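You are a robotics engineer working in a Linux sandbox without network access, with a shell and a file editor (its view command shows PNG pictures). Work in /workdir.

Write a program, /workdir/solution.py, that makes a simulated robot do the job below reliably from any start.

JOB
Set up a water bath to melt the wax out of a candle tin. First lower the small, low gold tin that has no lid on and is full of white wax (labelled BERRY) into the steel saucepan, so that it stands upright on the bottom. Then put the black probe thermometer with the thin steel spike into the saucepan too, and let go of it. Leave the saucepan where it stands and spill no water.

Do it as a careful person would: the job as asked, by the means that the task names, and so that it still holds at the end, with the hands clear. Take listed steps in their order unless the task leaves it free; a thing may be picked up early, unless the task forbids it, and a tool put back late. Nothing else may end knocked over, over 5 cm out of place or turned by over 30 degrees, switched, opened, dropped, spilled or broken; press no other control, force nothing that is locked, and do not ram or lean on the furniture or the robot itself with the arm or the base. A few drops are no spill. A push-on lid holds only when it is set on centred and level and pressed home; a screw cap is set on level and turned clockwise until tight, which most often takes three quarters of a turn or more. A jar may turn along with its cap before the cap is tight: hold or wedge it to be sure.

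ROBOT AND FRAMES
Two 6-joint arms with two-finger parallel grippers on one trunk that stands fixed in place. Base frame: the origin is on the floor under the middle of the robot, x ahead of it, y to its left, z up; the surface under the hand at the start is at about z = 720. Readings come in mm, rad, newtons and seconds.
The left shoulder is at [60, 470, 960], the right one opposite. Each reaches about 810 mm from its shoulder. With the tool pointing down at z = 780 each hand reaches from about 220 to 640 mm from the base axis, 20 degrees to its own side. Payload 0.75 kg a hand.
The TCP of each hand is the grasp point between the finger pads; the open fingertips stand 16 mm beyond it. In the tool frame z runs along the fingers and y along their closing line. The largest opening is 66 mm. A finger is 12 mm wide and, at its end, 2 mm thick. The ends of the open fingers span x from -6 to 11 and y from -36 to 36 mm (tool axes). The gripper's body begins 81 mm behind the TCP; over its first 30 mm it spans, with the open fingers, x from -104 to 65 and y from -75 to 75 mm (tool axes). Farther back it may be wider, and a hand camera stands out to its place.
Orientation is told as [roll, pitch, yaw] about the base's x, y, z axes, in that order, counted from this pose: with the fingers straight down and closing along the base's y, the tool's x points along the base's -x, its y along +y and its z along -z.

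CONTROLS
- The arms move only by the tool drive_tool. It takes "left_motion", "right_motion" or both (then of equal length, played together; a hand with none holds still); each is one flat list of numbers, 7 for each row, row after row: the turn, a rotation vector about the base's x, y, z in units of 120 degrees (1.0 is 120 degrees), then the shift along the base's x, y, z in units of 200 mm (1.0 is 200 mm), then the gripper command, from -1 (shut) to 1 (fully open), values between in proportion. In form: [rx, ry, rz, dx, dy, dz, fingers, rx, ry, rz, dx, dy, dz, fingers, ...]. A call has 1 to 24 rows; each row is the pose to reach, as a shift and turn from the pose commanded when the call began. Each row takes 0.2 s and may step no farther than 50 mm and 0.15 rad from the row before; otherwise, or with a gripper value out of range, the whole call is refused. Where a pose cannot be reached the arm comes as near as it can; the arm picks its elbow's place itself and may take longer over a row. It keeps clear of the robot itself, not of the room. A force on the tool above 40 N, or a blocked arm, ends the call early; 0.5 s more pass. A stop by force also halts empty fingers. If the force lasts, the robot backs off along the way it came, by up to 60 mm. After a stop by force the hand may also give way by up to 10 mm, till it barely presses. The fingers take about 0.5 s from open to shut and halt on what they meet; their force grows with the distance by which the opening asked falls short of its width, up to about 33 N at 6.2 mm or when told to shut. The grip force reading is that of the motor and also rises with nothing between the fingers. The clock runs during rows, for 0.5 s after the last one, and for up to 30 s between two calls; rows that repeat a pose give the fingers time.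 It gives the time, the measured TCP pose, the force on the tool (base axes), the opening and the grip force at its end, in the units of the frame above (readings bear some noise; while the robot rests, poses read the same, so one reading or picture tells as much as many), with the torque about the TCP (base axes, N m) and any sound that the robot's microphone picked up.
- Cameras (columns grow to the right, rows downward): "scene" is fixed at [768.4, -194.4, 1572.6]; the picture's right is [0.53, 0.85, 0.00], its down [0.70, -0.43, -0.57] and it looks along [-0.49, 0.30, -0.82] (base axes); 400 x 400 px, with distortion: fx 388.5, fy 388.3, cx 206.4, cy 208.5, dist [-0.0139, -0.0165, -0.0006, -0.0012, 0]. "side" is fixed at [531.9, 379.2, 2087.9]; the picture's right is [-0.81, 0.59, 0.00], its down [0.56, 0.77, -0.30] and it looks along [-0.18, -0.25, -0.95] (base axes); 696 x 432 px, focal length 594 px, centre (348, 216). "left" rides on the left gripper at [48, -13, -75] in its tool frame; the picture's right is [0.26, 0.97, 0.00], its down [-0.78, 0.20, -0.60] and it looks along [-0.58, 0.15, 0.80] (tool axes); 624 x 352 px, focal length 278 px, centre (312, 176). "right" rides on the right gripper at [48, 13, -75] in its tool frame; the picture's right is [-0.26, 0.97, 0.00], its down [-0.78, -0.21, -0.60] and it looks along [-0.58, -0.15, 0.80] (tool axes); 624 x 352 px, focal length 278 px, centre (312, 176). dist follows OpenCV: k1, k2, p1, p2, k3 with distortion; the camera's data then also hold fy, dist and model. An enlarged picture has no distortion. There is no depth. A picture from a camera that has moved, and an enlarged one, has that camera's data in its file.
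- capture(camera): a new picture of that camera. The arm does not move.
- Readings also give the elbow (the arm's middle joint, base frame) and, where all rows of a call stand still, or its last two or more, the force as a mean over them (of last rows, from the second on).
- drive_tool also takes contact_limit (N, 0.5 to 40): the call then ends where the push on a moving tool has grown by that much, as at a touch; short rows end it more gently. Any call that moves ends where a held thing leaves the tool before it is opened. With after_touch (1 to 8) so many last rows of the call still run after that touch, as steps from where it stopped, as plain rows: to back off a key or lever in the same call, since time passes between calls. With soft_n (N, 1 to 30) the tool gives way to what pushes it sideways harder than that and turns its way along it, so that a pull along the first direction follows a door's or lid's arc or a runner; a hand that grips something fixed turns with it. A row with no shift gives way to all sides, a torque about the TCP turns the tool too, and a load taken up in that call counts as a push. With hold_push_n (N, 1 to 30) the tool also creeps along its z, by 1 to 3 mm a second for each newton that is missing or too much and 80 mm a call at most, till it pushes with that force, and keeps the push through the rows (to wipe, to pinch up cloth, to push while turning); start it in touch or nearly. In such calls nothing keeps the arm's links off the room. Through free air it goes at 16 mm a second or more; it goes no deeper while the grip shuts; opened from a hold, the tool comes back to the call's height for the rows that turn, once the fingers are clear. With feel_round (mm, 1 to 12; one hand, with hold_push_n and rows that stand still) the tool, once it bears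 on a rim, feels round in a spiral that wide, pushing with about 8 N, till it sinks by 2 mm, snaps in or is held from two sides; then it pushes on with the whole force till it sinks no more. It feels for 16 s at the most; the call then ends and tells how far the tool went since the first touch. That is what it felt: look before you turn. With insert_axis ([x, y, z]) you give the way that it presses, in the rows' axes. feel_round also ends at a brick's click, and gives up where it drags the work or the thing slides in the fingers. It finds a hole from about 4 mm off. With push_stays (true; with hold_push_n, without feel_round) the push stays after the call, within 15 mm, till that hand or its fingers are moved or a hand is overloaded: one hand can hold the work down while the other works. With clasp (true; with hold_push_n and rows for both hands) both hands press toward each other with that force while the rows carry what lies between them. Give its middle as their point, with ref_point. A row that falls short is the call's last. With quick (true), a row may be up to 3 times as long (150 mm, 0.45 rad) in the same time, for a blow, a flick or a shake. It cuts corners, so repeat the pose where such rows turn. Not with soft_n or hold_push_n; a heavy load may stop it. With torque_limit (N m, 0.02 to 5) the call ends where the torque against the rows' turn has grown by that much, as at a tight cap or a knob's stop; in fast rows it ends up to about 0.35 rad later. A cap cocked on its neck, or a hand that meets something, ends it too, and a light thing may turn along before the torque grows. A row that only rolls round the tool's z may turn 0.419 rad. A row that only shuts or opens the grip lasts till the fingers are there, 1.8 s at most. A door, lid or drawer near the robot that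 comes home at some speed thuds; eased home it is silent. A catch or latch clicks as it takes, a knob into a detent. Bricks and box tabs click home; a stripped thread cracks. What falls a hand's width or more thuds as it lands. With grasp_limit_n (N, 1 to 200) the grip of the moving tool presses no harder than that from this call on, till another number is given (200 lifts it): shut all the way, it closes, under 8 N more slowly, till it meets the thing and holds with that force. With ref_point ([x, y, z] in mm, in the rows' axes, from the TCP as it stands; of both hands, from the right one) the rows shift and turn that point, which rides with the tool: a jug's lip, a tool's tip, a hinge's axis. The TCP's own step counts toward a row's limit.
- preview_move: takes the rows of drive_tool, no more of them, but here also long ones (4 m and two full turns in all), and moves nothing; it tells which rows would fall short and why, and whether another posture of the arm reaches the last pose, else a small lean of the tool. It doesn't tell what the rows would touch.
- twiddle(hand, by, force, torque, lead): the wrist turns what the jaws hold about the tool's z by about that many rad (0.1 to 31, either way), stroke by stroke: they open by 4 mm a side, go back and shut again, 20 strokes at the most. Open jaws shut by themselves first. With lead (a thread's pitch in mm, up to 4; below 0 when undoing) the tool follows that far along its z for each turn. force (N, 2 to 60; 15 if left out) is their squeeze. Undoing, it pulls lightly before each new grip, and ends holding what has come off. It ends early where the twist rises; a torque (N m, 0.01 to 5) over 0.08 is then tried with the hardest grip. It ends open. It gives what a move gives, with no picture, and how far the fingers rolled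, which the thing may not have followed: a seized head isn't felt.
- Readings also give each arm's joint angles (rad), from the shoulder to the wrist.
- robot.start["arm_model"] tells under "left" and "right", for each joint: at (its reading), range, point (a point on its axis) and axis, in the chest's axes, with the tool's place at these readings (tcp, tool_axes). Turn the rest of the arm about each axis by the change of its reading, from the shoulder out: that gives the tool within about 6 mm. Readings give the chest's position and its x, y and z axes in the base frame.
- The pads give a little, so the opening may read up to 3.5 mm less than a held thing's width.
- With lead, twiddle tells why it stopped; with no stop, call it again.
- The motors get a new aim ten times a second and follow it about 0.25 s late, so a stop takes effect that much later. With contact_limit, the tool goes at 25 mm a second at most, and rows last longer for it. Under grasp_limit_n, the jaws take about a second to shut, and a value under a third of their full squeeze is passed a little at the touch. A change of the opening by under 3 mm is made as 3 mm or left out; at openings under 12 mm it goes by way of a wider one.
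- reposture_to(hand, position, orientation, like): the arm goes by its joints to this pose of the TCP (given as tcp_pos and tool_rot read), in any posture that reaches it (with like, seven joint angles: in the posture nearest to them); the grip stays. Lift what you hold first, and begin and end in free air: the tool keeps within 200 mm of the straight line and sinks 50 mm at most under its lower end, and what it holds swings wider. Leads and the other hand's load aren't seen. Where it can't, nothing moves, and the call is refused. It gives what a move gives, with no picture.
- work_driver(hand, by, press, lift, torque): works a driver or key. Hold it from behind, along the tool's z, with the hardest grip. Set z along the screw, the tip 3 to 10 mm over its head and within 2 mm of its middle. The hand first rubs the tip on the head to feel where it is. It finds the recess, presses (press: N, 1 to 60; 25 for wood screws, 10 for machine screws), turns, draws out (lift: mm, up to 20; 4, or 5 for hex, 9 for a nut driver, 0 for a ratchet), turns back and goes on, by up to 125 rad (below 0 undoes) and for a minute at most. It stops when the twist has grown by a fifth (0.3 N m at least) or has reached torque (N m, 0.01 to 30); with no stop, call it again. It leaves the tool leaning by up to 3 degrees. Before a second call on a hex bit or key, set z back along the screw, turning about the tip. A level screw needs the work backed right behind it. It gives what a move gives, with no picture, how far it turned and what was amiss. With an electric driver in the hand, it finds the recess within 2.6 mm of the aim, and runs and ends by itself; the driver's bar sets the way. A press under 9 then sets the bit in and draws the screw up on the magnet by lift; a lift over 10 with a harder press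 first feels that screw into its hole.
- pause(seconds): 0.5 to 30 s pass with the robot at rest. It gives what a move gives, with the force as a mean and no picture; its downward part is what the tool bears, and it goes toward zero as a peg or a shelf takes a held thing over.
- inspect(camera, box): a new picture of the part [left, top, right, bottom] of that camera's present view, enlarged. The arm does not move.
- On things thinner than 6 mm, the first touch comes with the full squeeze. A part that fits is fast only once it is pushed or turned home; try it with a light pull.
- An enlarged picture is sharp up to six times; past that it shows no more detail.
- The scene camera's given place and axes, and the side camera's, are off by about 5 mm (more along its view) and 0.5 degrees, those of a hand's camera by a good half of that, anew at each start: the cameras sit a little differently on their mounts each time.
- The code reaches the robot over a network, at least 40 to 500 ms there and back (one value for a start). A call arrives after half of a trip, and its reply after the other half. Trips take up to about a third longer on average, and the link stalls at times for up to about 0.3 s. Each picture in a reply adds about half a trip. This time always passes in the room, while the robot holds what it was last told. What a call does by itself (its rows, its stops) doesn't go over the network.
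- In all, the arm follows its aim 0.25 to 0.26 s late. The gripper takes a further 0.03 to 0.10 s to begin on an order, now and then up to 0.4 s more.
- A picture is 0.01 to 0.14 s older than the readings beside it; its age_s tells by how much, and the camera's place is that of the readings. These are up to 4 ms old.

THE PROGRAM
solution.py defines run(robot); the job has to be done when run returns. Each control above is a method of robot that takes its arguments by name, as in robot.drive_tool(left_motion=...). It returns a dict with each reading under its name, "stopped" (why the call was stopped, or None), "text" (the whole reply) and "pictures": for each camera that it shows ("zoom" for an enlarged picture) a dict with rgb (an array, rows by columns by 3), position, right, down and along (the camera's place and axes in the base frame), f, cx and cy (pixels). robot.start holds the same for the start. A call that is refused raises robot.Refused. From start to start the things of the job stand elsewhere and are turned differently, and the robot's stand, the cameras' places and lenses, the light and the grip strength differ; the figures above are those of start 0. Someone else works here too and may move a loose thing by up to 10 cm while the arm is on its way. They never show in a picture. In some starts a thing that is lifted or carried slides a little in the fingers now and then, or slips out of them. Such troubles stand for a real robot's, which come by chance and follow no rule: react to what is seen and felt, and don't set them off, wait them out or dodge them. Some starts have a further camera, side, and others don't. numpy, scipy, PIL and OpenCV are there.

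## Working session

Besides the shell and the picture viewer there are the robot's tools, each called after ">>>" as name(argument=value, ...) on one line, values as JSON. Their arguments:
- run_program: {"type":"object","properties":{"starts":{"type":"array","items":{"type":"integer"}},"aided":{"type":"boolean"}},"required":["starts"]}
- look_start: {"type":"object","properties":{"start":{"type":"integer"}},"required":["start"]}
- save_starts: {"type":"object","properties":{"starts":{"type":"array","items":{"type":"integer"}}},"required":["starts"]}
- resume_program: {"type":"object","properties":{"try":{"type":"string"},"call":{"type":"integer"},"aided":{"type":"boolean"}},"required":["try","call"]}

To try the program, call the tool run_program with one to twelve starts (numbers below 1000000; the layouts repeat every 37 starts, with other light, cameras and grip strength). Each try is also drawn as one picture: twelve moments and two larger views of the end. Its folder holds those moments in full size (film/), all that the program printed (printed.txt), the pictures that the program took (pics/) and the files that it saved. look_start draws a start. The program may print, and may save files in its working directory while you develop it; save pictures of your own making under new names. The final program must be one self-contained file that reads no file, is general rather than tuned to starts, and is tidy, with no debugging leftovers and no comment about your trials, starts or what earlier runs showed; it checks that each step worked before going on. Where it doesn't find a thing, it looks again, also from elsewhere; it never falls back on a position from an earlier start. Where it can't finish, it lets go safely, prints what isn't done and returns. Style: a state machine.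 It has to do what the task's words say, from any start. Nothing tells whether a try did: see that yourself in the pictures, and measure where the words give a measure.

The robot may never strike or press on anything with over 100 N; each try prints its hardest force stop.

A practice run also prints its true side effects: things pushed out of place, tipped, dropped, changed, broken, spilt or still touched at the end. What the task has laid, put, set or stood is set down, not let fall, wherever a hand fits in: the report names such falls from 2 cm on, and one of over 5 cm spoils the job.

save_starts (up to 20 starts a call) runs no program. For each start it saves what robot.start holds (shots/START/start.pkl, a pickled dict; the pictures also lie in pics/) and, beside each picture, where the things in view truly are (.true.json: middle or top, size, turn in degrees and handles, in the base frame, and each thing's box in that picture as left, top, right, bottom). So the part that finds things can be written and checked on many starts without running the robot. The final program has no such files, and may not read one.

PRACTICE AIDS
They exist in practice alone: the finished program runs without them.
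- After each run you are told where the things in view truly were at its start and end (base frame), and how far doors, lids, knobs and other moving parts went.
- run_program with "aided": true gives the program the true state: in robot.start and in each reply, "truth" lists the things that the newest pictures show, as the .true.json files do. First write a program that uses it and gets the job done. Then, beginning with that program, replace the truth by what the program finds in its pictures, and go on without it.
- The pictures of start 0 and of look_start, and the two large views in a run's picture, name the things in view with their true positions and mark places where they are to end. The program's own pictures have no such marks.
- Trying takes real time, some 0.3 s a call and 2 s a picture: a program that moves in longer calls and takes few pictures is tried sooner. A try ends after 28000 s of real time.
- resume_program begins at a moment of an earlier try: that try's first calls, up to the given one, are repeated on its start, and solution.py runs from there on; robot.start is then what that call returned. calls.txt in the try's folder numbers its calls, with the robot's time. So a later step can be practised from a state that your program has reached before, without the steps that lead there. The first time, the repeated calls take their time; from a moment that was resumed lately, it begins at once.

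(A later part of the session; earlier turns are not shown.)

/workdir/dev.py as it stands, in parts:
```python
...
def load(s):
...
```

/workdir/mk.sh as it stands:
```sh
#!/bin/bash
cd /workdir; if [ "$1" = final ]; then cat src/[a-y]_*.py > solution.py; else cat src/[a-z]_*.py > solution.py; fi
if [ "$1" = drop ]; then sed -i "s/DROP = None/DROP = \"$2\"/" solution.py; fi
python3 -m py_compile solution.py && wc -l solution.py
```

>>> run_program(starts=[27,28,29,30,31,32,33,34,35,36])

```text
start 27: the program ran to its end; ended at 165 s after 161 calls; force stops 0; side effects: none; picture: runs/020_start27/film.png
truly, at the start (base frame, mm): candle tin middle [425.0, -74.0, 738.0], turned 85.0 degrees; saucepan top [386.0, 107.0, 726.0], turned 148.0 degrees; probe thermometer middle [292.0, -154.0, 728.0], turned 109.0 degrees; saucepan middle [325.0, 145.0, 763.0], turned 148.0 degrees; tin lid middle [350.0, -350.0, 726.0], turned -90.0 degrees; spoon middle [540.0, -535.0, 729.0], turned 6.0 degrees; notebook cover middle [588.0, -390.0, 726.0], turned to -0.0 degrees (shut 0.0, open 178.0); notebook middle [588.0, -390.0, 723.0], turned -75.0 degrees; crumpled tissue middle [555.0, -26.0, 729.0], its own corners [[528.0, 10.0, 726.0], [534.0, -53.0, 720.0], [582.0, -56.0, 720.0], [576.0, -1.0, 721.0]], 61% lying open; fresh tissue middle [529.0, -650.0, 721.0], its own corners [[481.0, -595.0, 721.0], [470.0, -694.0, 720.0], [573.0, -705.0, 720.0], [582.0, -605.0, 720.0]], 100% lying open; paper tissue middle [615.0, -337.0, 720.0], its own corners [[543.0, -323.0, 720.0], [597.0, -408.0, 720.0], [687.0, -351.0, 720.0], [633.0, -266.0, 720.0]], 100% lying open; lighter middle [644.0, 18.0, 726.0], turned -60.0 degrees; tin lid middle [695.0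, -650.0, 769.0], turned -50.0 degrees; tin lid middle [745.0, -565.0, 769.0], turned -90.0 degrees
truly, at the end (base frame, mm): candle tin middle [363.0, 98.0, 744.0], turned 55.0 degrees; saucepan top [386.0, 107.0, 726.0], turned 148.0 degrees; probe thermometer middle [394.0, 119.0, 773.0], turned -62.0 degrees; saucepan middle [325.0, 145.0, 763.0], turned 148.0 degrees; tin lid middle [350.0, -350.0, 726.0], turned -90.0 degrees; thermometer power button middle [365.0, 174.0, 818.0], slid to -0.0 (shut 0.0, open 1.0); thermometer hold button middle [380.0, 145.0, 800.0], slid to -0.0 (shut 0.0, open 1.0); spoon middle [540.0, -535.0, 729.0], turned 6.0 degrees; fresh tissue middle [529.0, -650.0, 721.0], its own corners [[481.0, -595.0, 721.0], [470.0, -694.0, 720.0], [573.0, -705.0, 720.0], [582.0, -605.0, 720.0]], 100% lying open; notebook cover middle [588.0, -390.0, 726.0], turned to -0.0 degrees (shut 0.0, open 178.0); notebook middle [588.0, -390.0, 723.0], turned -75.0 degrees
truly, parts that move: notebook cover turns from 0 (shut) to 178 (open) degrees: -0 at the start, -0 to -0 on the way, -0 at the end; thermometer power button slides from 0 (shut) to 1 (open) mm: -0 at the start, -0 to -0 on the way, -0 at the end; thermometer hold button slides from 0 (shut) to 1 (open) mm: -0 at the start, -0 to -0 on the way, -0 at the end; scale power button slides from 0 (shut) to 1 (open) mm: -0 at the start, -0 to -0 on the way, -0 at the end; scale tare button slides from 0 (shut) to 1 (open) mm: -0 at the start, -0 to -0 on the way, -0 at the end; scale light button slides from 0 (shut) to 1 (open) mm: -0 at the start, -0 to -0 on the way, -0 at the end; lighter button slides from 0 (shut) to 4 (open) mm: -0 at the start, -0 to -0 on the way, -0 at the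 end
Done: the tin stands in the saucepan and the thermometer leans in it.

start 28: the program ran to its end; ended at 574 s after 442 calls; force stops 0; side effects: none; picture: runs/020_start28/film.png
truly, at the start (base frame, mm): candle tin middle [324.0, -179.0, 738.0], turned 1.0 degrees; saucepan top [308.0, 141.0, 726.0], turned 60.0 degrees; probe thermometer middle [431.0, -333.0, 728.0], turned -75.0 degrees; saucepan middle [344.0, 203.0, 763.0], turned 60.0 degrees; crumpled tissue middle [555.0, 24.0, 729.0], its own corners [[528.0, 60.0, 726.0], [534.0, -3.0, 720.0], [582.0, -6.0, 720.0], [576.0, 49.0, 721.0]], 61% lying open; tin lid middle [350.0, -300.0, 726.0], turned -90.0 degrees; lighter middle [644.0, 68.0, 726.0], turned -60.0 degrees
truly, at the end (base frame, mm): candle tin middle [279.0, 129.0, 744.0], turned 49.0 degrees; saucepan top [277.0, 145.0, 726.0], turned 65.0 degrees; probe thermometer middle [268.0, 155.0, 774.0], turned 11.0 degrees; saucepan middle [307.0, 210.0, 763.0], turned 65.0 degrees; tin lid middle [350.0, -300.0, 726.0], turned -90.0 degrees; spoon middle [540.0, -485.0, 729.0], turned 6.0 degrees; fresh tissue middle [529.0, -600.0, 721.0], its own corners [[480.0, -545.0, 721.0], [470.0, -644.0, 720.0], [573.0, -655.0, 720.0], [582.0, -556.0, 720.0]], 100% lying open; notebook cover middle [588.0, -340.0, 726.0], turned to -0.0 degrees (shut 0.0, open 178.0)
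truly, parts that move: thermometer power button slides from 0 (shut) to 1 (open) mm: -0 at the start, -0 to -0 on the way, -0 at the end; thermometer hold button slides from 0 (shut) to 1 (open) mm: -0 at the start, -0 to 1 on the way, -0 at the end; notebook cover turns from 0 (shut) to 178 (open) degrees: -0 at the start, -0 to -0 on the way, -0 at the end; scale light button slides from 0 (shut) to 1 (open) mm: -0 at the start, -0 to -0 on the way, -0 at the end; scale tare button slides from 0 (shut) to 1 (open) mm: -0 at the start, -0 to -0 on the way, -0 at the end; scale power button slides from 0 (shut) to 1 (open) mm: -0 at the start, -0 to -0 on the way, -0 at the end; lighter button slides from 0 (shut) to 4 (open) mm: -0 at the start, -0 to -0 on the way, -0 at the end
Done: the tin stands in the saucepan and the thermometer leans in it.

start 29: the program ran to its end; ended at 160 s after 125 calls; force stops 0; side effects: none; picture: runs/020_start29/film.png
truly, at the start (base frame, mm): candle tin middle [536.0, -111.0, 738.0], turned 146.0 degrees; saucepan top [418.0, 238.0, 726.0], turned -91.0 degrees; probe thermometer middle [337.0, -158.0, 728.0], turned -96.0 degrees; saucepan middle [417.0, 166.0, 763.0], turned -91.0 degrees; tin lid middle [400.0, -300.0, 726.0], turned -90.0 degrees; crumpled tissue middle [605.0, 24.0, 729.0], its own corners [[578.0, 60.0, 726.0], [584.0, -3.0, 720.0], [632.0, -6.0, 720.0], [626.0, 49.0, 721.0]], 61% lying open
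truly, at the end (base frame, mm): candle tin middle [417.0, 266.0, 744.0], turned -155.0 degrees; saucepan top [418.0, 238.0, 726.0], turned -90.0 degrees; probe thermometer middle [410.0, 225.0, 773.0], turned -4.0 degrees; saucepan middle [417.0, 166.0, 763.0], turned -90.0 degrees; thermometer power button middle [348.0, 230.0, 818.0], slid to -0.0 (shut 0.0, open 1.0); thermometer hold button middle [381.0, 227.0, 800.0], slid to -0.0 (shut 0.0, open 1.0); tin lid middle [400.0, -300.0, 726.0], turned -90.0 degrees
truly, parts that move: thermometer power button slides from 0 (shut) to 1 (open) mm: -0 at the start, -0 to -0 on the way, -0 at the end; thermometer hold button slides from 0 (shut) to 1 (open) mm: -0 at the start, -0 to -0 on the way, -0 at the end; scale power button slides from 0 (shut) to 1 (open) mm: -0 at the start, -0 to -0 on the way, -0 at the end; scale tare button slides from 0 (shut) to 1 (open) mm: -0 at the start, -0 to -0 on the way, -0 at the end; scale light button slides from 0 (shut) to 1 (open) mm: -0 at the start, -0 to -0 on the way, -0 at the end; notebook cover turns from 0 (shut) to 178 (open) degrees: -0 at the start, -0 to -0 on the way, -0 at the end; lighter button slides from 0 (shut) to 4 (open) mm: -0 at the start, -0 to -0 on the way, -0 at the end; gas knob turns from 0 (shut) to -120 (open) degrees: -0 at the start, -0 to -0 on the way, -0 at the end
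Done: the tin stands in the saucepan and the thermometer leans in it.

start 30: the program ran to its end; ended at 236 s after 185 calls; force stops 0; side effects: none; picture: runs/020_start30/film.png
truly, at the start (base frame, mm): candle tin middle [428.0, -106.0, 738.0], turned 74.0 degrees; saucepan top [341.0, 191.0, 726.0], turned 2.0 degrees; probe thermometer middle [502.0, -118.0, 728.0], turned 85.0 degrees; saucepan middle [413.0, 193.0, 763.0], turned 2.0 degrees; tin lid middle [350.0, -300.0, 726.0], turned -90.0 degrees; crumpled tissue middle [555.0, 24.0, 729.0], its own corners [[528.0, 60.0, 726.0], [534.0, -3.0, 720.0], [582.0, -6.0, 720.0], [576.0, 49.0, 721.0]], 61% lying open; scale power button middle [657.0, -133.0, 744.0], slid to -0.0 (shut 0.0, open 1.0); scale tare button middle [659.0, -150.0, 744.0], slid to -0.0 (shut 0.0, open 1.0); scale light button middle [662.0, -167.0, 744.0], slid to -0.0 (shut 0.0, open 1.0); lighter middle [644.0, 68.0, 726.0], turned -60.0 degrees; paper tissue middle [615.0, -287.0, 720.0], its own corners [[543.0, -274.0, 720.0], [597.0, -358.0, 720.0], [686.0, -301.0, 720.0], [633.0, -217.0, 720.0]], 100% lying open; notebook cover middle [588.0, -340.0, 726.0], turned to -0.0 degrees (shut 0.0, open 178.0); notebook middle [588.0, -340.0, 723.0], turned -76.0 degrees
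truly, at the end (base frame, mm): candle tin middle [317.0, 192.0, 744.0], turned 41.0 degrees; saucepan top [341.0, 191.0, 726.0], turned 2.0 degrees; probe thermometer middle [359.0, 199.0, 773.0], turned -90.0 degrees; saucepan middle [413.0, 193.0, 763.0], turned 2.0 degrees; thermometer power button middle [357.0, 260.0, 819.0], slid to -0.0 (shut 0.0, open 1.0); thermometer hold button middle [357.0, 228.0, 800.0], slid to -0.0 (shut 0.0, open 1.0); tin lid middle [350.0, -300.0, 726.0], turned -90.0 degrees; spoon middle [540.0, -485.0, 729.0], turned 6.0 degrees; fresh tissue middle [529.0, -600.0, 721.0], its own corners [[480.0, -545.0, 721.0], [470.0, -644.0, 720.0], [573.0, -655.0, 720.0], [582.0, -556.0, 720.0]], 100% lying open
truly, parts that move: scale power button slides from 0 (shut) to 1 (open) mm: -0 at the start, -0 to -0 on the way, -0 at the end; scale tare button slides from 0 (shut) to 1 (open) mm: -0 at the start, -0 to -0 on the way, -0 at the end; scale light button slides from 0 (shut) to 1 (open) mm: -0 at the start, -0 to -0 on the way, -0 at the end; notebook cover turns from 0 (shut) to 178 (open) degrees: -0 at the start, -0 to -0 on the way, -0 at the end; lighter button slides from 0 (shut) to 4 (open) mm: -0 at the start, -0 to -0 on the way, -0 at the end; thermometer hold button slides from 0 (shut) to 1 (open) mm: -0 at the start, -0 to -0 on the way, -0 at the end; thermometer power button slides from 0 (shut) to 1 (open) mm: -0 at the start, -0 to -0 on the way, -0 at the end; gas knob turns from 0 (shut) to -120 (open) degrees: -0 at the start, -0 to -0 on the way, -0 at the end
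Done: the tin stands in the saucepan and the thermometer leans in it.

start 31: the program ran to its end; ended at 203 s after 176 calls; force stops 0; side effects: none; picture: runs/020_start31/film.png
truly, at the start (base frame, mm): candle tin middle [379.0, -69.0, 738.0], turned -81.0 degrees; saucepan top [409.0, 184.0, 726.0], turned 135.0 degrees; probe thermometer middle [546.0, -63.0, 728.0], turned 16.0 degrees; saucepan middle [358.0, 235.0, 763.0], turned 135.0 degrees; tin lid middle [400.0, -250.0, 726.0], turned -90.0 degrees; crumpled tissue middle [605.0, 74.0, 729.0], its own corners [[578.0, 110.0, 726.0], [584.0, 47.0, 720.0], [632.0, 44.0, 720.0], [626.0, 99.0, 721.0]], 61% lying open
truly, at the end (base frame, mm): candle tin middle [407.0, 205.0, 744.0], turned -126.0 degrees; saucepan top [409.0, 184.0, 726.0], turned 135.0 degrees; probe thermometer middle [400.0, 167.0, 774.0], turned -1.0 degrees; saucepan middle [358.0, 235.0, 763.0], turned 135.0 degrees; thermometer power button middle [339.0, 169.0, 819.0], slid to -0.0 (shut 0.0, open 1.0); thermometer hold button middle [371.0, 169.0, 801.0], slid to -0.0 (shut 0.0, open 1.0); tin lid middle [400.0, -250.0, 726.0], turned -90.0 degrees; fresh tissue middle [579.0, -550.0, 721.0], its own corners [[531.0, -495.0, 721.0], [520.0, -594.0, 720.0], [623.0, -605.0, 720.0], [632.0, -505.0, 720.0]], 100% lying open
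truly, parts that move: thermometer power button slides from 0 (shut) to 1 (open) mm: -0 at the start, -0 to -0 on the way, -0 at the end; thermometer hold button slides from 0 (shut) to 1 (open) mm: -0 at the start, -0 to -0 on the way, -0 at the end; scale power button slides from 0 (shut) to 1 (open) mm: -0 at the start, -0 to -0 on the way, -0 at the end; scale tare button slides from 0 (shut) to 1 (open) mm: -0 at the start, -0 to -0 on the way, -0 at the end; scale light button slides from 0 (shut) to 1 (open) mm: -0 at the start, -0 to -0 on the way, -0 at the end; notebook cover turns from 0 (shut) to 178 (open) degrees: -0 at the start, -0 to -0 on the way, -0 at the end; lighter button slides from 0 (shut) to 4 (open) mm: -0 at the start, -0 to -0 on the way, -0 at the end
Done: the tin stands in the saucepan and the thermometer leans in it.

start 32: the program ran to its end; ended at 215 s after 159 calls; force stops 0; side effects: none; picture: runs/020_start32/film.png
truly, at the start (base frame, mm): candle tin middle [348.0, -43.0, 738.0], turned -62.0 degrees; saucepan top [439.0, 167.0, 726.0], turned 107.0 degrees; probe thermometer middle [246.0, -186.0, 728.0], turned -119.0 degrees; saucepan middle [418.0, 236.0, 763.0], turned 107.0 degrees; tin lid middle [400.0, -250.0, 726.0], turned -90.0 degrees
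truly, at the end (base frame, mm): candle tin middle [426.0, 193.0, 744.0], turned -40.0 degrees; saucepan top [439.0, 167.0, 726.0], turned 107.0 degrees; probe thermometer middle [436.0, 155.0, 773.0], turned 23.0 degrees; saucepan middle [418.0, 236.0, 763.0], turned 107.0 degrees; tin lid middle [400.0, -250.0, 726.0], turned -90.0 degrees; thermometer power button middle [378.0, 133.0, 818.0], slid to -0.0 (shut 0.0, open 1.0); thermometer hold button middle [408.0, 146.0, 800.0], slid to -0.0 (shut 0.0, open 1.0); fresh tissue middle [579.0, -550.0, 721.0], its own corners [[530.0, -495.0, 721.0], [520.0, -594.0, 720.0], [623.0, -605.0, 720.0], [632.0, -506.0, 720.0]], 100% lying open
truly, parts that move: thermometer power button slides from 0 (shut) to 1 (open) mm: -0 at the start, -0 to -0 on the way, -0 at the end; thermometer hold button slides from 0 (shut) to 1 (open) mm: -0 at the start, -0 to -0 on the way, -0 at the end; lighter button slides from 0 (shut) to 4 (open) mm: -0 at the start, -0 to -0 on the way, -0 at the end; scale power button slides from 0 (shut) to 1 (open) mm: -0 at the start, -0 to -0 on the way, -0 at the end; scale tare button slides from 0 (shut) to 1 (open) mm: -0 at the start, -0 to -0 on the way, -0 at the end; scale light button slides from 0 (shut) to 1 (open) mm: -0 at the start, -0 to -0 on the way, -0 at the end; notebook cover turns from 0 (shut) to 178 (open) degrees: -0 at the start, -0 to -0 on the way, -0 at the end
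Done: the tin stands in the saucepan and the thermometer leans in it.

start 33: the program ran to its end; ended at 141 s after 122 calls; force stops 0; side effects: none; picture: runs/020_start33/film.png
truly, at the start (base frame, mm): candle tin middle [269.0, 28.0, 738.0], turned -48.0 degrees; saucepan top [341.0, 222.0, 726.0], turned 88.0 degrees; probe thermometer middle [430.0, -168.0, 728.0], turned -83.0 degrees; saucepan middle [344.0, 294.0, 763.0], turned 88.0 degrees; crumpled tissue middle [555.0, 74.0, 729.0], its own corners [[528.0, 110.0, 726.0], [534.0, 47.0, 720.0], [582.0, 44.0, 720.0], [576.0, 99.0, 721.0]], 61% lying open; tin lid middle [350.0, -250.0, 726.0], turned -90.0 degrees; scale power button middle [657.0, -83.0, 744.0], slid to -0.0 (shut 0.0, open 1.0); scale tare button middle [660.0, -100.0, 744.0], slid to -0.0 (shut 0.0, open 1.0); scale light button middle [662.0, -117.0, 744.0], slid to -0.0 (shut 0.0, open 1.0); lighter middle [644.0, 118.0, 726.0], turned -60.0 degrees; paper tissue middle [615.0, -237.0, 720.0], its own corners [[543.0, -224.0, 720.0], [597.0, -308.0, 720.0], [686.0, -251.0, 720.0], [633.0, -167.0, 720.0]], 100% lying open; wooden stick middle [734.0, 3.0, 765.0], turned -108.0 degrees; notebook cover middle [588.0, -290.0, 726.0], turned to -0.0 degrees (shut 0.0, open 178.0); notebook middle [588.0, -290.0, 723.0], turned -76.0 degrees
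truly, at the end (base frame, mm): candle tin middle [313.0, 220.0, 744.0], turned -32.0 degrees; saucepan top [341.0, 221.0, 726.0], turned 88.0 degrees; probe thermometer middle [354.0, 224.0, 773.0], turned -114.0 degrees; saucepan middle [344.0, 293.0, 763.0], turned 88.0 degrees; thermometer power button middle [383.0, 288.0, 802.0], slid to -0.0 (shut 0.0, open 1.0); thermometer hold button middle [370.0, 259.0, 784.0], slid to -0.0 (shut 0.0, open 1.0); tin lid middle [350.0, -250.0, 726.0], turned -90.0 degrees; fresh tissue middle [529.0, -550.0, 721.0], its own corners [[480.0, -495.0, 721.0], [470.0, -594.0, 720.0], [573.0, -605.0, 720.0], [582.0, -506.0, 720.0]], 100% lying open; spoon middle [540.0, -435.0, 729.0], turned 6.0 degrees
truly, parts that move: scale power button slides from 0 (shut) to 1 (open) mm: -0 at the start, -0 to -0 on the way, -0 at the end; scale tare button slides from 0 (shut) to 1 (open) mm: -0 at the start, -0 to -0 on the way, -0 at the end; scale light button slides from 0 (shut) to 1 (open) mm: -0 at the start, -0 to -0 on the way, -0 at the end; notebook cover turns from 0 (shut) to 178 (open) degrees: -0 at the start, -0 to -0 on the way, -0 at the end; thermometer power button slides from 0 (shut) to 1 (open) mm: -0 at the start, -0 to -0 on the way, -0 at the end; thermometer hold button slides from 0 (shut) to 1 (open) mm: -0 at the start, -0 to -0 on the way, -0 at the end; lighter button slides from 0 (shut) to 4 (open) mm: -0 at the start, -0 to -0 on the way, -0 at the end
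Done: the tin stands in the saucepan and the thermometer leans in it.

start 34: the program ran to its end; ended at 174 s after 153 calls; force stops 0; side effects: none; picture: runs/020_start34/film.png
truly, at the start (base frame, mm): candle tin middle [412.0, -49.0, 738.0], turned 64.0 degrees; saucepan top [427.0, 283.0, 726.0], turned -162.0 degrees; probe thermometer middle [311.0, -65.0, 728.0], turned 97.0 degrees; saucepan middle [359.0, 261.0, 763.0], turned -162.0 degrees; tin lid middle [350.0, -250.0, 726.0], turned -90.0 degrees; crumpled tissue middle [555.0, 74.0, 729.0], its own corners [[528.0, 110.0, 726.0], [534.0, 47.0, 720.0], [582.0, 44.0, 720.0], [576.0, 99.0, 721.0]], 61% lying open; scale power button middle [657.0, -83.0, 744.0], slid to -0.0 (shut 0.0, open 1.0); scale tare button middle [660.0, -100.0, 744.0], slid to -0.0 (shut 0.0, open 1.0); scale light button middle [662.0, -117.0, 744.0], slid to -0.0 (shut 0.0, open 1.0); paper tissue middle [615.0, -237.0, 720.0], its own corners [[543.0, -223.0, 720.0], [597.0, -308.0, 720.0], [687.0, -251.0, 720.0], [633.0, -166.0, 720.0]], 100% lying open; black pen middle [702.0, 260.0, 725.0], turned 111.0 degrees
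truly, at the end (base frame, mm): candle tin middle [412.0, 258.0, 744.0], turned 49.0 degrees; saucepan top [427.0, 283.0, 726.0], turned -162.0 degrees; probe thermometer middle [430.0, 296.0, 773.0], turned -47.0 degrees; saucepan middle [359.0, 261.0, 763.0], turned -162.0 degrees; thermometer power button middle [388.0, 341.0, 818.0], slid to -0.0 (shut 0.0, open 1.0); thermometer hold button middle [410.0, 317.0, 800.0], slid to -0.0 (shut 0.0, open 1.0); tin lid middle [350.0, -250.0, 726.0], turned -90.0 degrees; fresh tissue middle [529.0, -550.0, 721.0], its own corners [[481.0, -495.0, 721.0], [470.0, -594.0, 720.0], [573.0, -605.0, 720.0], [582.0, -505.0, 720.0]], 100% lying open; spoon middle [540.0, -435.0, 729.0], turned 6.0 degrees
truly, parts that move: scale power button slides from 0 (shut) to 1 (open) mm: -0 at the start, -0 to -0 on the way, -0 at the end; scale tare button slides from 0 (shut) to 1 (open) mm: -0 at the start, -0 to -0 on the way, -0 at the end; scale light button slides from 0 (shut) to 1 (open) mm: -0 at the start, -0 to -0 on the way, -0 at the end; thermometer hold button slides from 0 (shut) to 1 (open) mm: -0 at the start, -0 to -0 on the way, -0 at the end; thermometer power button slides from 0 (shut) to 1 (open) mm: -0 at the start, -0 to -0 on the way, -0 at the end; notebook cover turns from 0 (shut) to 178 (open) degrees: -0 at the start, -0 to -0 on the way, -0 at the end; gas knob turns from 0 (shut) to -120 (open) degrees: -0 at the start, -0 to -0 on the way, -0 at the end; lighter button slides from 0 (shut) to 4 (open) mm: -0 at the start, -0 to -0 on the way, -0 at the end
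Done: the tin stands in the saucepan and the thermometer leans in it.

start 35: the program ran to its end; ended at 141 s after 88 calls; force stops 0; side effects: none; picture: runs/020_start35/film.png
truly, at the start (base frame, mm): candle tin middle [538.0, -155.0, 738.0], turned 158.0 degrees; saucepan top [337.0, 48.0, 726.0], turned 102.0 degrees; probe thermometer middle [271.0, -129.0, 728.0], turned 169.0 degrees; saucepan middle [322.0, 118.0, 763.0], turned 102.0 degrees; tin lid middle [400.0, -350.0, 726.0], turned -90.0 degrees; crumpled tissue middle [605.0, -26.0, 729.0], its own corners [[578.0, 10.0, 726.0], [584.0, -53.0, 720.0], [632.0, -56.0, 720.0], [626.0, -1.0, 721.0]], 61% lying open
truly, at the end (base frame, mm): candle tin middle [323.0, 30.0, 744.0], turned -170.0 degrees; saucepan top [335.0, 46.0, 726.0], turned 104.0 degrees; probe thermometer middle [347.0, 53.0, 773.0], turned 155.0 degrees; saucepan middle [318.0, 116.0, 763.0], turned 104.0 degrees; tin lid middle [400.0, -350.0, 726.0], turned -90.0 degrees
truly, parts that move: thermometer power button slides from 0 (shut) to 1 (open) mm: -0 at the start, -0 to -0 on the way, -0 at the end; thermometer hold button slides from 0 (shut) to 1 (open) mm: -0 at the start, -0 to -0 on the way, -0 at the end; scale power button slides from 0 (shut) to 1 (open) mm: -0 at the start, -0 to -0 on the way, -0 at the end; scale tare button slides from 0 (shut) to 1 (open) mm: -0 at the start, -0 to -0 on the way, -0 at the end; scale light button slides from 0 (shut) to 1 (open) mm: -0 at the start, -0 to -0 on the way, -0 at the end; notebook cover turns from 0 (shut) to 178 (open) degrees: -0 at the start, -0 to -0 on the way, -0 at the end; lighter button slides from 0 (shut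) to 4 (open) mm: -0 at the start, -0 to -0 on the way, -0 at the end
Done: the tin stands in the saucepan and the thermometer leans in it.

start 36: the program ran to its end; ended at 173 s after 135 calls; force stops 1, the hardest at 40 N; side effects: none; picture: runs/020_start36/film.png
truly, at the start (base frame, mm): candle tin middle [463.0, -42.0, 738.0], turned 6.0 degrees; saucepan top [380.0, 291.0, 726.0], turned -94.0 degrees; probe thermometer middle [278.0, -94.0, 728.0], turned 105.0 degrees; saucepan middle [375.0, 219.0, 763.0], turned -94.0 degrees; crumpled tissue middle [555.0, 24.0, 729.0], its own corners [[528.0, 60.0, 726.0], [534.0, -3.0, 720.0], [582.0, -6.0, 720.0], [576.0, 49.0, 721.0]], 61% lying open; tin lid middle [350.0, -300.0, 726.0], turned -90.0 degrees; lighter middle [644.0, 68.0, 726.0], turned -60.0 degrees; scale power button middle [657.0, -133.0, 744.0], slid to -0.0 (shut 0.0, open 1.0); scale tare button middle [659.0, -150.0, 744.0], slid to -0.0 (shut 0.0, open 1.0); scale light button middle [662.0, -167.0, 744.0], slid to -0.0 (shut 0.0, open 1.0); wooden stick middle [734.0, -47.0, 765.0], turned -108.0 degrees; wooden stick middle [736.0, 28.0, 765.0], turned -148.0 degrees
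truly, at the end (base frame, mm): candle tin middle [378.0, 319.0, 744.0], turned 109.0 degrees; saucepan top [380.0, 291.0, 726.0], turned -94.0 degrees; probe thermometer middle [372.0, 278.0, 773.0], turned -4.0 degrees; saucepan middle [375.0, 219.0, 763.0], turned -94.0 degrees; thermometer power button middle [310.0, 283.0, 818.0], slid to -0.0 (shut 0.0, open 1.0); thermometer hold button middle [342.0, 280.0, 800.0], slid to -0.0 (shut 0.0, open 1.0); tin lid middle [350.0, -300.0, 726.0], turned -90.0 degrees; fresh tissue middle [529.0, -600.0, 721.0], its own corners [[480.0, -545.0, 721.0], [470.0, -644.0, 720.0], [573.0, -655.0, 720.0], [582.0, -556.0, 720.0]], 100% lying open; spoon middle [540.0, -485.0, 729.0], turned 6.0 degrees
truly, parts that move: scale power button slides from 0 (shut) to 1 (open) mm: -0 at the start, -0 to -0 on the way, -0 at the end; scale tare button slides from 0 (shut) to 1 (open) mm: -0 at the start, -0 to -0 on the way, -0 at the end; scale light button slides from 0 (shut) to 1 (open) mm: -0 at the start, -0 to -0 on the way, -0 at the end; thermometer hold button slides from 0 (shut) to 1 (open) mm: -0 at the start, -0 to -0 on the way, -0 at the end; thermometer power button slides from 0 (shut) to 1 (open) mm: -0 at the start, -0 to -0 on the way, -0 at the end; lighter button slides from 0 (shut) to 4 (open) mm: -0 at the start, -0 to -0 on the way, -0 at the end; notebook cover turns from 0 (shut) to 178 (open) degrees: -0 at the start, -0 to -0 on the way, -0 at the end; gas knob turns from 0 (shut) to -120 (open) degrees: -0 at the start, -0 to -0 on the way, -0 at the end
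Done: the tin stands in the saucepan and the thermometer leans in it.
```

```bash
cd /workdir && ls runs/020_start28 runs/020_start28/film && head -c 1500 runs/020_start28/calls.txt && ls runs/020_start28/pics | wc -l
```

```text
runs/020_start28:
calls.txt
film
film.png
pics
printed.txt
solution.py

runs/020_start28/film:
00_0s.png
01_18s.png
02_48s.png
03_72s.png
04_106s.png
05_133s.png
06_180s.png
07_230s.png
08_328s.png
09_411s.png
10_537s.png
11_574s.png
1 0.1 s capture
2 0.3 s inspect
3 0.6 s inspect
4 2.2 s inspect
5 2.8 s capture
6 6.8 s drive_tool
7 8.8 s drive_tool
8 9.8 s drive_tool
9 9.9 s capture
10 11.6 s drive_tool
11 12.4 s drive_tool
12 12.5 s capture
13 13.8 s drive_tool
14 13.8 s capture
15 15.0 s drive_tool
16 15.8 s drive_tool
17 15.9 s capture
18 17.0 s drive_tool
19 17.8 s drive_tool
20 18.6 s drive_tool
21 18.7 s capture
22 20.2 s drive_tool
23 21.4 s drive_tool
24 22.4 s drive_tool
25 22.4 s capture
26 25.6 s drive_tool
27 25.7 s capture
28 27.4 s drive_tool
29 28.6 s drive_tool
30 29.4 s drive_tool
31 32.8 s drive_tool
32 32.9 s capture
33 33.1 s inspect
34 33.2 s capture
35 37.1 s drive_tool
36 38.0 s drive_tool
37 38.0 s capture
38 42.1 s drive_tool
39 43.1 s drive_tool
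40 43.2 s capture
41 44.7 s drive_tool
42 45.5 s drive_tool
43 45.6 s capture
44 46.7 s drive_tool
45 47.5 s drive_tool
46 48.3 s drive_tool
47 49.1 s drive_tool
48 49.2 s capture
49 50.2 s drive_tool
50 51.0 s drive_tool
51 51.1 s capture
52 52.2 s drive_tool
53 53.0 s drive_tool
54 53.1 s capture
55 54.6 s drive_tool
56 55.8 s drive_tool
57 56.8 s drive_tool
58 56.9 s capture
59 58.2 s drive_tool
60 59.8 s drive_tool
61 60.8 s drive_tool
62 60.9 s capture
63 63.5 s drive_tool
64 63.6 s capture
65 64.5 s drive_tool
66 65.3 s drive_tool
67 66.1 s drive_tool
68 66.9 s drive_tool
69 67.7 s drive_tool
70 68.5 s drive_tool
71 69.3 s drive_tool
72 71.6 s drive_tool
73 73.2 s drive_tool
74 74.3 s drive_tool
75 75.4 s drive_tool
76 76.6 s drive248
```

View /workdir/runs/020_start28/film.png

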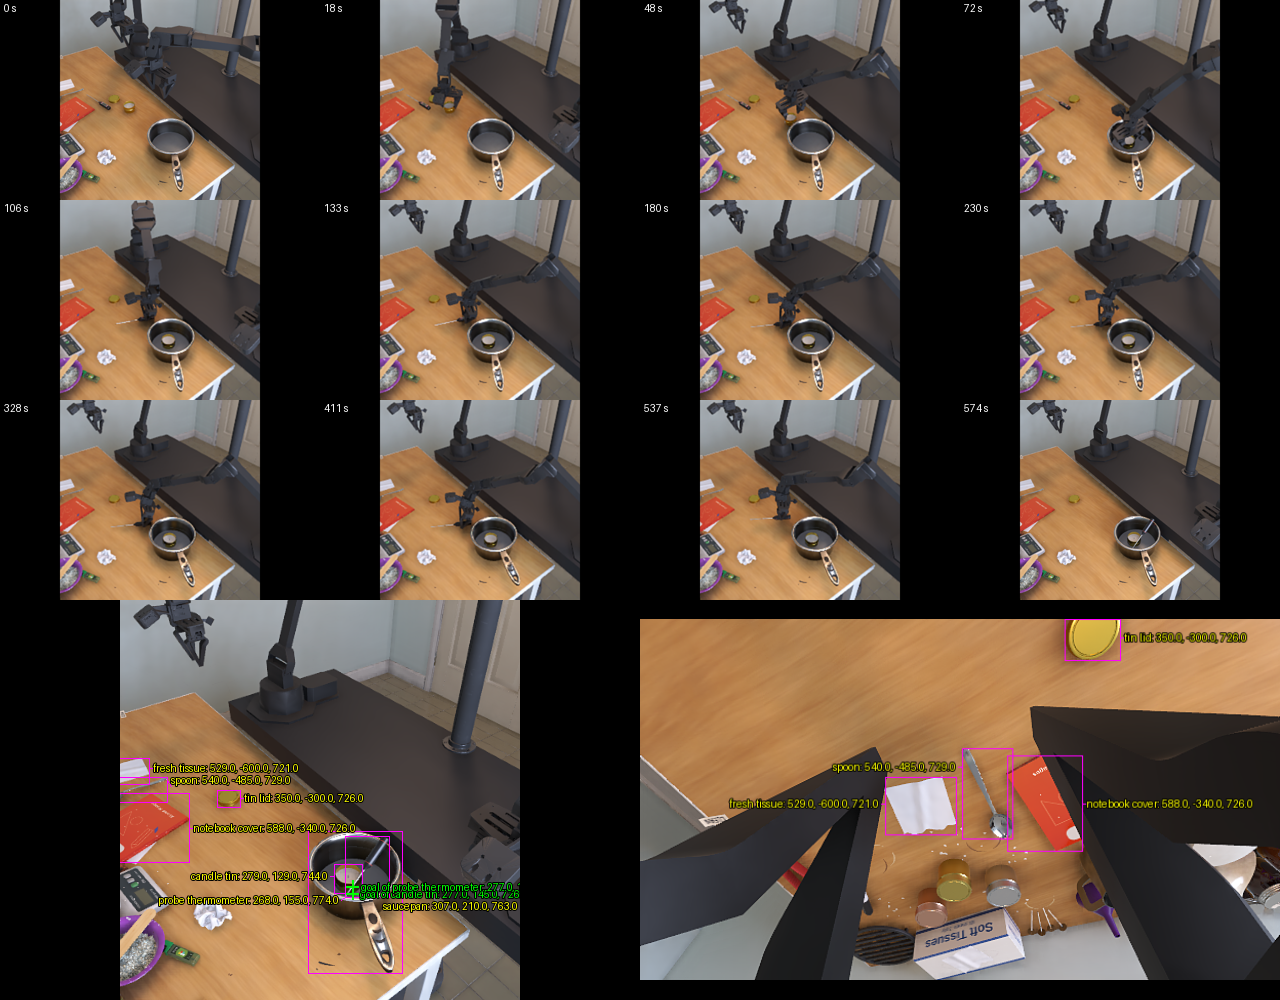

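```bash
cd /workdir && ls runs/020_start28/pics | grep png | tr '\n' ' ' | cut -c1-2500; echo; cat runs/020_start28/pics/$(ls runs/020_start28/pics | grep json | sed -n 30p); cat mont.py; python3 - <<'E'
import json,glob,numpy as np
for f in sorted(glob.glob('/workdir/runs/020_start28/pics/*.json')):
    d=json.load(open(f)); n=f.split('/')[-1]
    if 'left' in n or 'right' in n: print(n[:-5], np.round(d['position']).astype(int), end=' | ')
E
```

```text
000_left.png 000_right.png 000_scene.png 000_side.png 001_scene.png 002_zoom.png 003_zoom.png 004_zoom.png 005_side.png 010_right.png 014_right.png 016_right.png 019_right.png 024_right.png 028_right.png 031_right.png 037_scene.png 038_zoom.png 039_side.png 043_left.png 047_left.png 050_left.png 056_left.png 059_left.png 062_left.png 067_left.png 072_left.png 074_left.png 091_left.png 096_right.png 099_right.png 101_right.png 107_right.png 111_right.png 116_right.png 120_right.png 128_right.png 134_left.png 138_left.png 141_left.png 148_left.png 152_left.png 155_left.png 159_left.png 163_left.png 166_left.png 169_scene.png 170_zoom.png 171_side.png 175_left.png 178_left.png 181_left.png 184_left.png 192_left.png 194_left.png 196_left.png 198_left.png 206_left.png 208_left.png 211_left.png 218_left.png 221_left.png 228_left.png 231_left.png 233_left.png 235_left.png 243_right.png 245_right.png 248_right.png 250_right.png 258_left.png 261_left.png 263_left.png 270_left.png 273_left.png 275_left.png 282_left.png 284_left.png 288_left.png 290_left.png 297_left.png 299_left.png 307_left.png 309_left.png 312_left.png 320_left.png 322_left.png 329_left.png 332_left.png 335_left.png 337_left.png 344_left.png 346_left.png 349_left.png 351_left.png 358_left.png 360_left.png 362_left.png 370_left.png 374_left.png 384_left.png 390_left.png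 393_left.png 395_left.png 400_left.png 404_left.png 409_left.png 411_left.png 414_left.png 417_left.png 421_left.png 436_left.png 441_left.png 443_left.png 446_left.png 452_left.png 457_left.png 460_left.png 463_left.png 466_left.png 471_left.png 474_left.png 478_left.png 488_left.png 

{"position": [399.4, -202.4, 918.3], "right": [0.9985, 0.003, 0.0544], "down": [-0.0345, -0.7373, 0.6746], "along": [0.0421, -0.6755, -0.7361], "f": 277.8, "cx": 312.0, "cy": 176.0, "age_s": 0.045}import sys,cv2,numpy as np
def mont(ims,cols,scale=1.0):
    ims=[cv2.resize(i,None,fx=scale,fy=scale,interpolation=cv2.INTER_AREA if scale<1 else cv2.INTER_CUBIC) if scale!=1 else i for i in ims]
    h=max(i.shape[0] for i in ims);w=max(i.shape[1] for i in ims)
    rows=(len(ims)+cols-1)//cols
    o=np.zeros((rows*h,cols*w,3),np.uint8)
    for k,i in enumerate(ims):
        o[(k//cols)*h:(k//cols)*h+i.shape[0],(k%cols)*w:(k%cols)*w+i.shape[1]]=i
    return o
if __name__=='__main__':
    out,cols,scale=sys.argv[1],int(sys.argv[2]),float(sys.argv[3])
    ims=[]
    for f in sys.argv[4:]:
        i=cv2.imread(f); cv2.putText(i,f[-32:],(3,14),0,0.45,(0,255,0),1); ims.append(i)
    cv2.imwrite(out,mont(ims,cols,scale))
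000_left [ 291   90 1096] | 000_right [ 260 -162 1161] | 010_right [ 257 -238  929] | 014_right [ 280 -198  891] | 016_right [ 286 -199  863] | 019_right [ 284 -202  838] | 024_right [ 281 -202  818] | 028_right [ 279 -204  850] | 031_right [272 -86 866] | 043_left [ 188  115 1001] | 047_left [266  43 921] | 050_left [280  27 877] | 056_left [277  28 850] | 059_left [277  26 833] | 062_left [276  21 812] | 067_left [276  19 847] | 072_left [298 189 937] | 074_left [299 187 831] | 091_left [ 298  260 1010] | 096_right [ 399 -202  918] | 099_right [ 408 -217  872] | 101_right [ 408 -217  834] | 107_right [ 407 -218  803] | 111_right [ 405 -218  836] | 116_right [241 -27 836] | 120_right [242 -32 803] | 128_right [232 -28 870] | 134_left [191 -33 908] | 138_left [234 -39 867] | 141_left [233 -40 826] | 148_left [241 -48 801] | 152_left [242 -47 834] | 155_left [245 -54 946] | 159_left [ 195  176 1001] | 163_left [ 228   64 1006] | 166_left [ 274  249 1005] | 175_left [186 -31 892] | 178_left [239 -24 860] | 181_left [261 -18 796] | 184_left [265 -22 784] | 192_left [248  25 883] | 194_left [265  -7 828] | 196_left [273 -12 806] | 198_left [276 -19 796] | 206_left [265  24 899] | 208_left [282  -5 836] | 211_left [299 -22 807] | 218_left [201 -24 869] | 221_left [269 -24 805] | 228_left [272  28 893] | 231_left [279  -7 840] | 233_left [283 -10 823] | 235_left [287 -16 809] | 243_right [292 -21 903] | 245_right [293 -28 836] | 248_right [298 -28 821] | 250_right [298 -27 812] | 258_left [197 -44 874] | 261_left [238 -18 838] | 263_left [256 -20 784] | 270_left [244  39 856] | 273_left [251  -5 808] | 275_left [270 -13 798] | 282_left [232 -37 898] | 284_left [243 -25 844] | 288_left [261 -28 802] | 290_left [271 -33 795] | 297_left [230  22 872] | 299_left [251  -7 815] | 307_left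 [246  26 854] | 309_left [256  -2 822] | 312_left [269 -10 803] | 320_left [229 -37 893] | 322_left [244 -20 841] | 329_left [259  23 867] | 332_left [286 -26 802] | 335_left [301 -20 802] | 337_left [300 -24 802] | 344_left [212 -29 881] | 346_left [242 -23 834] | 349_left [265 -26 792] | 351_left [270 -33 791] | 358_left [236  19 878] | 360_left [253 -14 821] | 362_left [274 -14 793] | 370_left [275 -24 791] | 374_left [274 -24 823] | 384_left [265 -13 860] | 390_left [217 -28 900] | 393_left [250 -27 838] | 395_left [262 -34 822] | 400_left [268 -35 802] | 404_left [267 -32 836] | 409_left [ 208  140 1019] | 411_left [174 150 996] | 414_left [195 149 898] | 417_left [194 147 986] | 421_left [173 152 898] | 436_left [232 -18 848] | 441_left [234 -15 895] | 443_left [254 -27 847] | 446_left [266 -33 826] | 452_left [269 -33 804] | 457_left [270 -34 838] | 460_left [ 174  150 1018] | 463_left [196 154 902] | 466_left [196 153 990] | 471_left [183 152 891] | 474_left [182 153 980] | 478_left [171 156 896] | 488_left [156 141 998] | 
```

```bash
cd /workdir/runs/020_start28/pics && python3 /workdir/mont.py /workdir/v/m28.png 3 0.68 134_left.png 148_left.png 152_left.png 155_left.png 159_left.png 175_left.png 178_left.png 181_left.png 184_left.png 192_left.png 194_left.png 198_left.png 409_left.png 414_left.png 421_left.png; cd /workdir; ./mk.sh
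```

```text
1570 solution.py
```

View /workdir/v/m28.png

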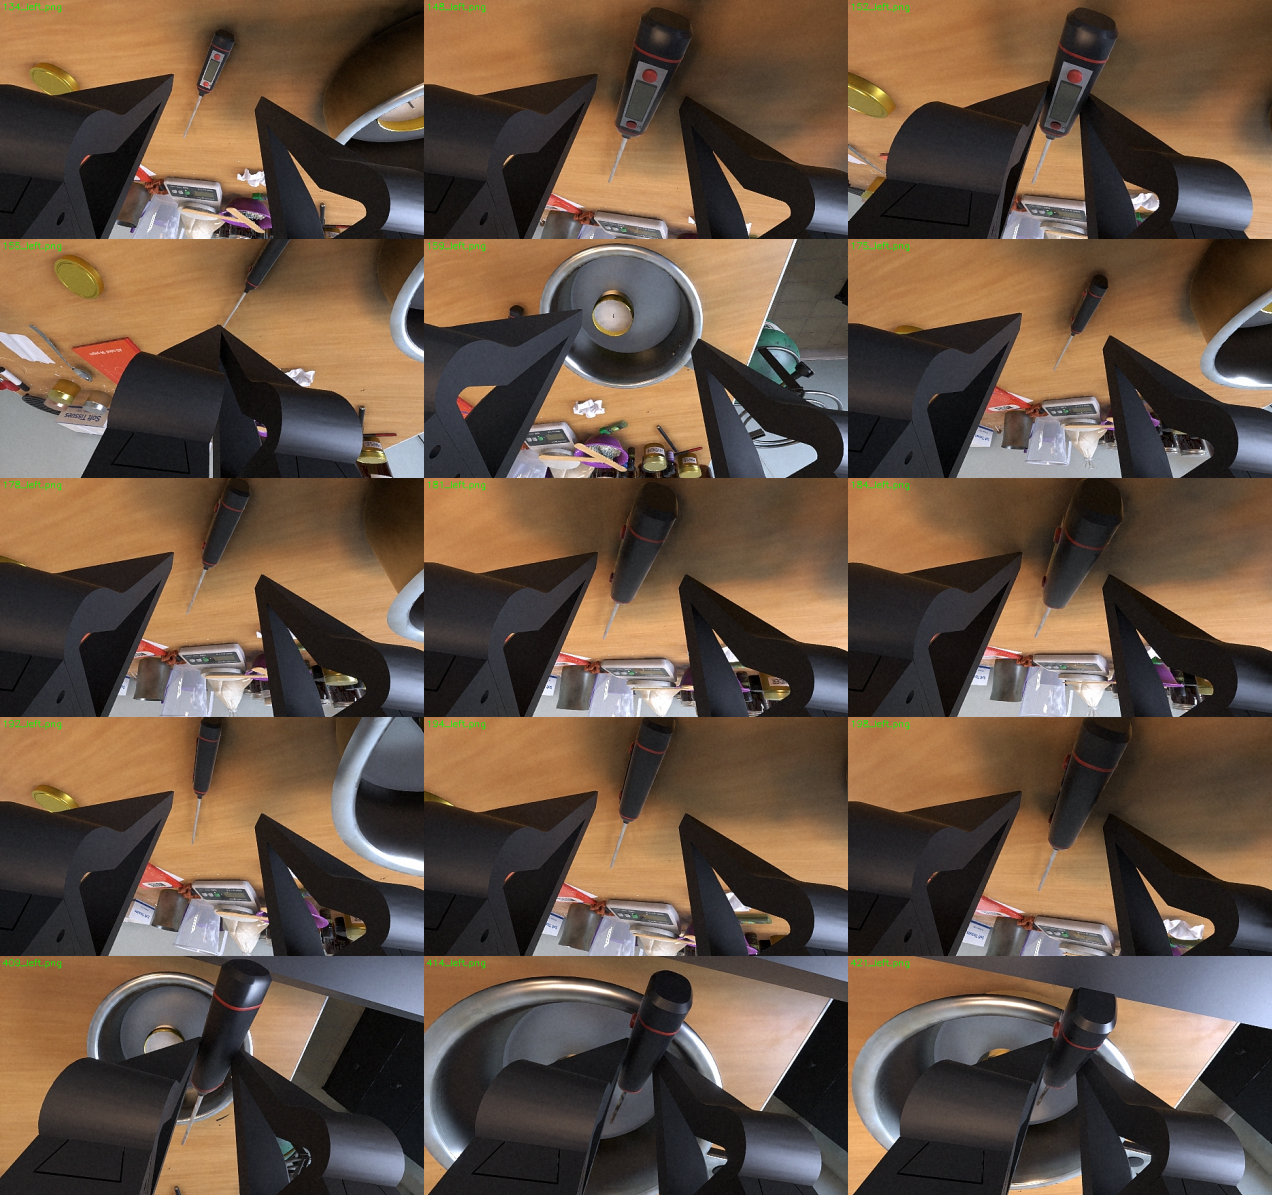

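>>> run_program(starts=[28,36])

```text
start 28: the program ran to its end; ended at 186 s after 175 calls; force stops 0; side effects: none; picture: runs/021_start28/film.png
truly, at the start (base frame, mm): candle tin middle [324.0, -179.0, 738.0], turned 1.0 degrees; saucepan top [308.0, 141.0, 726.0], turned 60.0 degrees; probe thermometer middle [431.0, -333.0, 728.0], turned -75.0 degrees; saucepan middle [344.0, 203.0, 763.0], turned 60.0 degrees; crumpled tissue middle [555.0, 24.0, 729.0], its own corners [[528.0, 60.0, 726.0], [534.0, -3.0, 720.0], [582.0, -6.0, 720.0], [576.0, 49.0, 721.0]], 61% lying open; tin lid middle [350.0, -300.0, 726.0], turned -90.0 degrees; lighter middle [644.0, 68.0, 726.0], turned -60.0 degrees
truly, at the end (base frame, mm): candle tin middle [314.0, 119.0, 744.0], turned -41.0 degrees; saucepan top [308.0, 141.0, 726.0], turned 60.0 degrees; probe thermometer middle [299.0, 152.0, 773.0], turned 11.0 degrees; saucepan middle [344.0, 203.0, 763.0], turned 60.0 degrees; tin lid middle [350.0, -300.0, 726.0], turned -90.0 degrees; thermometer power button middle [238.0, 140.0, 818.0], slid to -0.0 (shut 0.0, open 1.0); thermometer hold button middle [270.0, 146.0, 800.0], slid to -0.0 (shut 0.0, open 1.0); spoon middle [540.0, -485.0, 729.0], turned 6.0 degrees; fresh tissue middle [529.0, -600.0, 721.0], its own corners [[480.0, -545.0, 721.0], [470.0, -644.0, 720.0], [573.0, -655.0, 720.0], [582.0, -556.0, 720.0]], 100% lying open; notebook cover middle [588.0, -340.0, 726.0], turned to -0.0 degrees (shut 0.0, open 178.0)
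truly, parts that move: thermometer power button slides from 0 (shut) to 1 (open) mm: -0 at the start, -0 to -0 on the way, -0 at the end; thermometer hold button slides from 0 (shut) to 1 (open) mm: -0 at the start, -0 to -0 on the way, -0 at the end; notebook cover turns from 0 (shut) to 178 (open) degrees: -0 at the start, -0 to -0 on the way, -0 at the end; scale light button slides from 0 (shut) to 1 (open) mm: -0 at the start, -0 to -0 on the way, -0 at the end; scale tare button slides from 0 (shut) to 1 (open) mm: -0 at the start, -0 to -0 on the way, -0 at the end; scale power button slides from 0 (shut) to 1 (open) mm: -0 at the start, -0 to -0 on the way, -0 at the end; lighter button slides from 0 (shut) to 4 (open) mm: -0 at the start, -0 to -0 on the way, -0 at the end
Done: the tin stands in the saucepan and the thermometer leans in it.
t186 surveys 2 approaches 5 grasps 4 search

start 36: the program ran to its end; ended at 166 s after 134 calls; force stops 0; side effects: none; picture: runs/021_start36/film.png
truly, at the start (base frame, mm): candle tin middle [463.0, -42.0, 738.0], turned 6.0 degrees; saucepan top [380.0, 291.0, 726.0], turned -94.0 degrees; probe thermometer middle [278.0, -94.0, 728.0], turned 105.0 degrees; saucepan middle [375.0, 219.0, 763.0], turned -94.0 degrees; crumpled tissue middle [555.0, 24.0, 729.0], its own corners [[528.0, 60.0, 726.0], [534.0, -3.0, 720.0], [582.0, -6.0, 720.0], [576.0, 49.0, 721.0]], 61% lying open; tin lid middle [350.0, -300.0, 726.0], turned -90.0 degrees; lighter middle [644.0, 68.0, 726.0], turned -60.0 degrees; scale power button middle [657.0, -133.0, 744.0], slid to -0.0 (shut 0.0, open 1.0); scale tare button middle [659.0, -150.0, 744.0], slid to -0.0 (shut 0.0, open 1.0); scale light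 button middle [662.0, -167.0, 744.0], slid to -0.0 (shut 0.0, open 1.0); wooden stick middle [734.0, -47.0, 765.0], turned -108.0 degrees; wooden stick middle [736.0, 28.0, 765.0], turned -148.0 degrees
truly, at the end (base frame, mm): candle tin middle [375.0, 269.0, 744.0], turned -33.0 degrees; saucepan top [380.0, 291.0, 726.0], turned -94.0 degrees; probe thermometer middle [377.0, 300.0, 773.0], turned -19.0 degrees; saucepan middle [375.0, 219.0, 763.0], turned -94.0 degrees; thermometer power button middle [318.0, 319.0, 818.0], slid to -0.0 (shut 0.0, open 1.0); thermometer hold button middle [349.0, 309.0, 800.0], slid to -0.0 (shut 0.0, open 1.0); tin lid middle [350.0, -300.0, 726.0], turned -90.0 degrees; fresh tissue middle [529.0, -600.0, 721.0], its own corners [[480.0, -545.0, 721.0], [470.0, -644.0, 720.0], [573.0, -655.0, 720.0], [582.0, -556.0, 720.0]], 100% lying open; spoon middle [540.0, -485.0, 729.0], turned 6.0 degrees
truly, parts that move: scale power button slides from 0 (shut) to 1 (open) mm: -0 at the start, -0 to -0 on the way, -0 at the end; scale tare button slides from 0 (shut) to 1 (open) mm: -0 at the start, -0 to -0 on the way, -0 at the end; scale light button slides from 0 (shut) to 1 (open) mm: -0 at the start, -0 to -0 on the way, -0 at the end; thermometer hold button slides from 0 (shut) to 1 (open) mm: -0 at the start, -0 to -0 on the way, -0 at the end; thermometer power button slides from 0 (shut) to 1 (open) mm: -0 at the start, -0 to -0 on the way, -0 at the end; lighter button slides from 0 (shut) to 4 (open) mm: -0 at the start, -0 to -0 on the way, -0 at the end; notebook cover turns from 0 (shut) to 178 (open) degrees: -0 at the start, -0 to -0 on the way, -0 at the end; gas knob turns from 0 (shut) to -120 (open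) degrees: -0 at the start, -0 to -0 on the way, -0 at the end
Done: the tin stands in the saucepan and the thermometer leans in it.
t166 surveys 1 approaches 4 grasps 3
```

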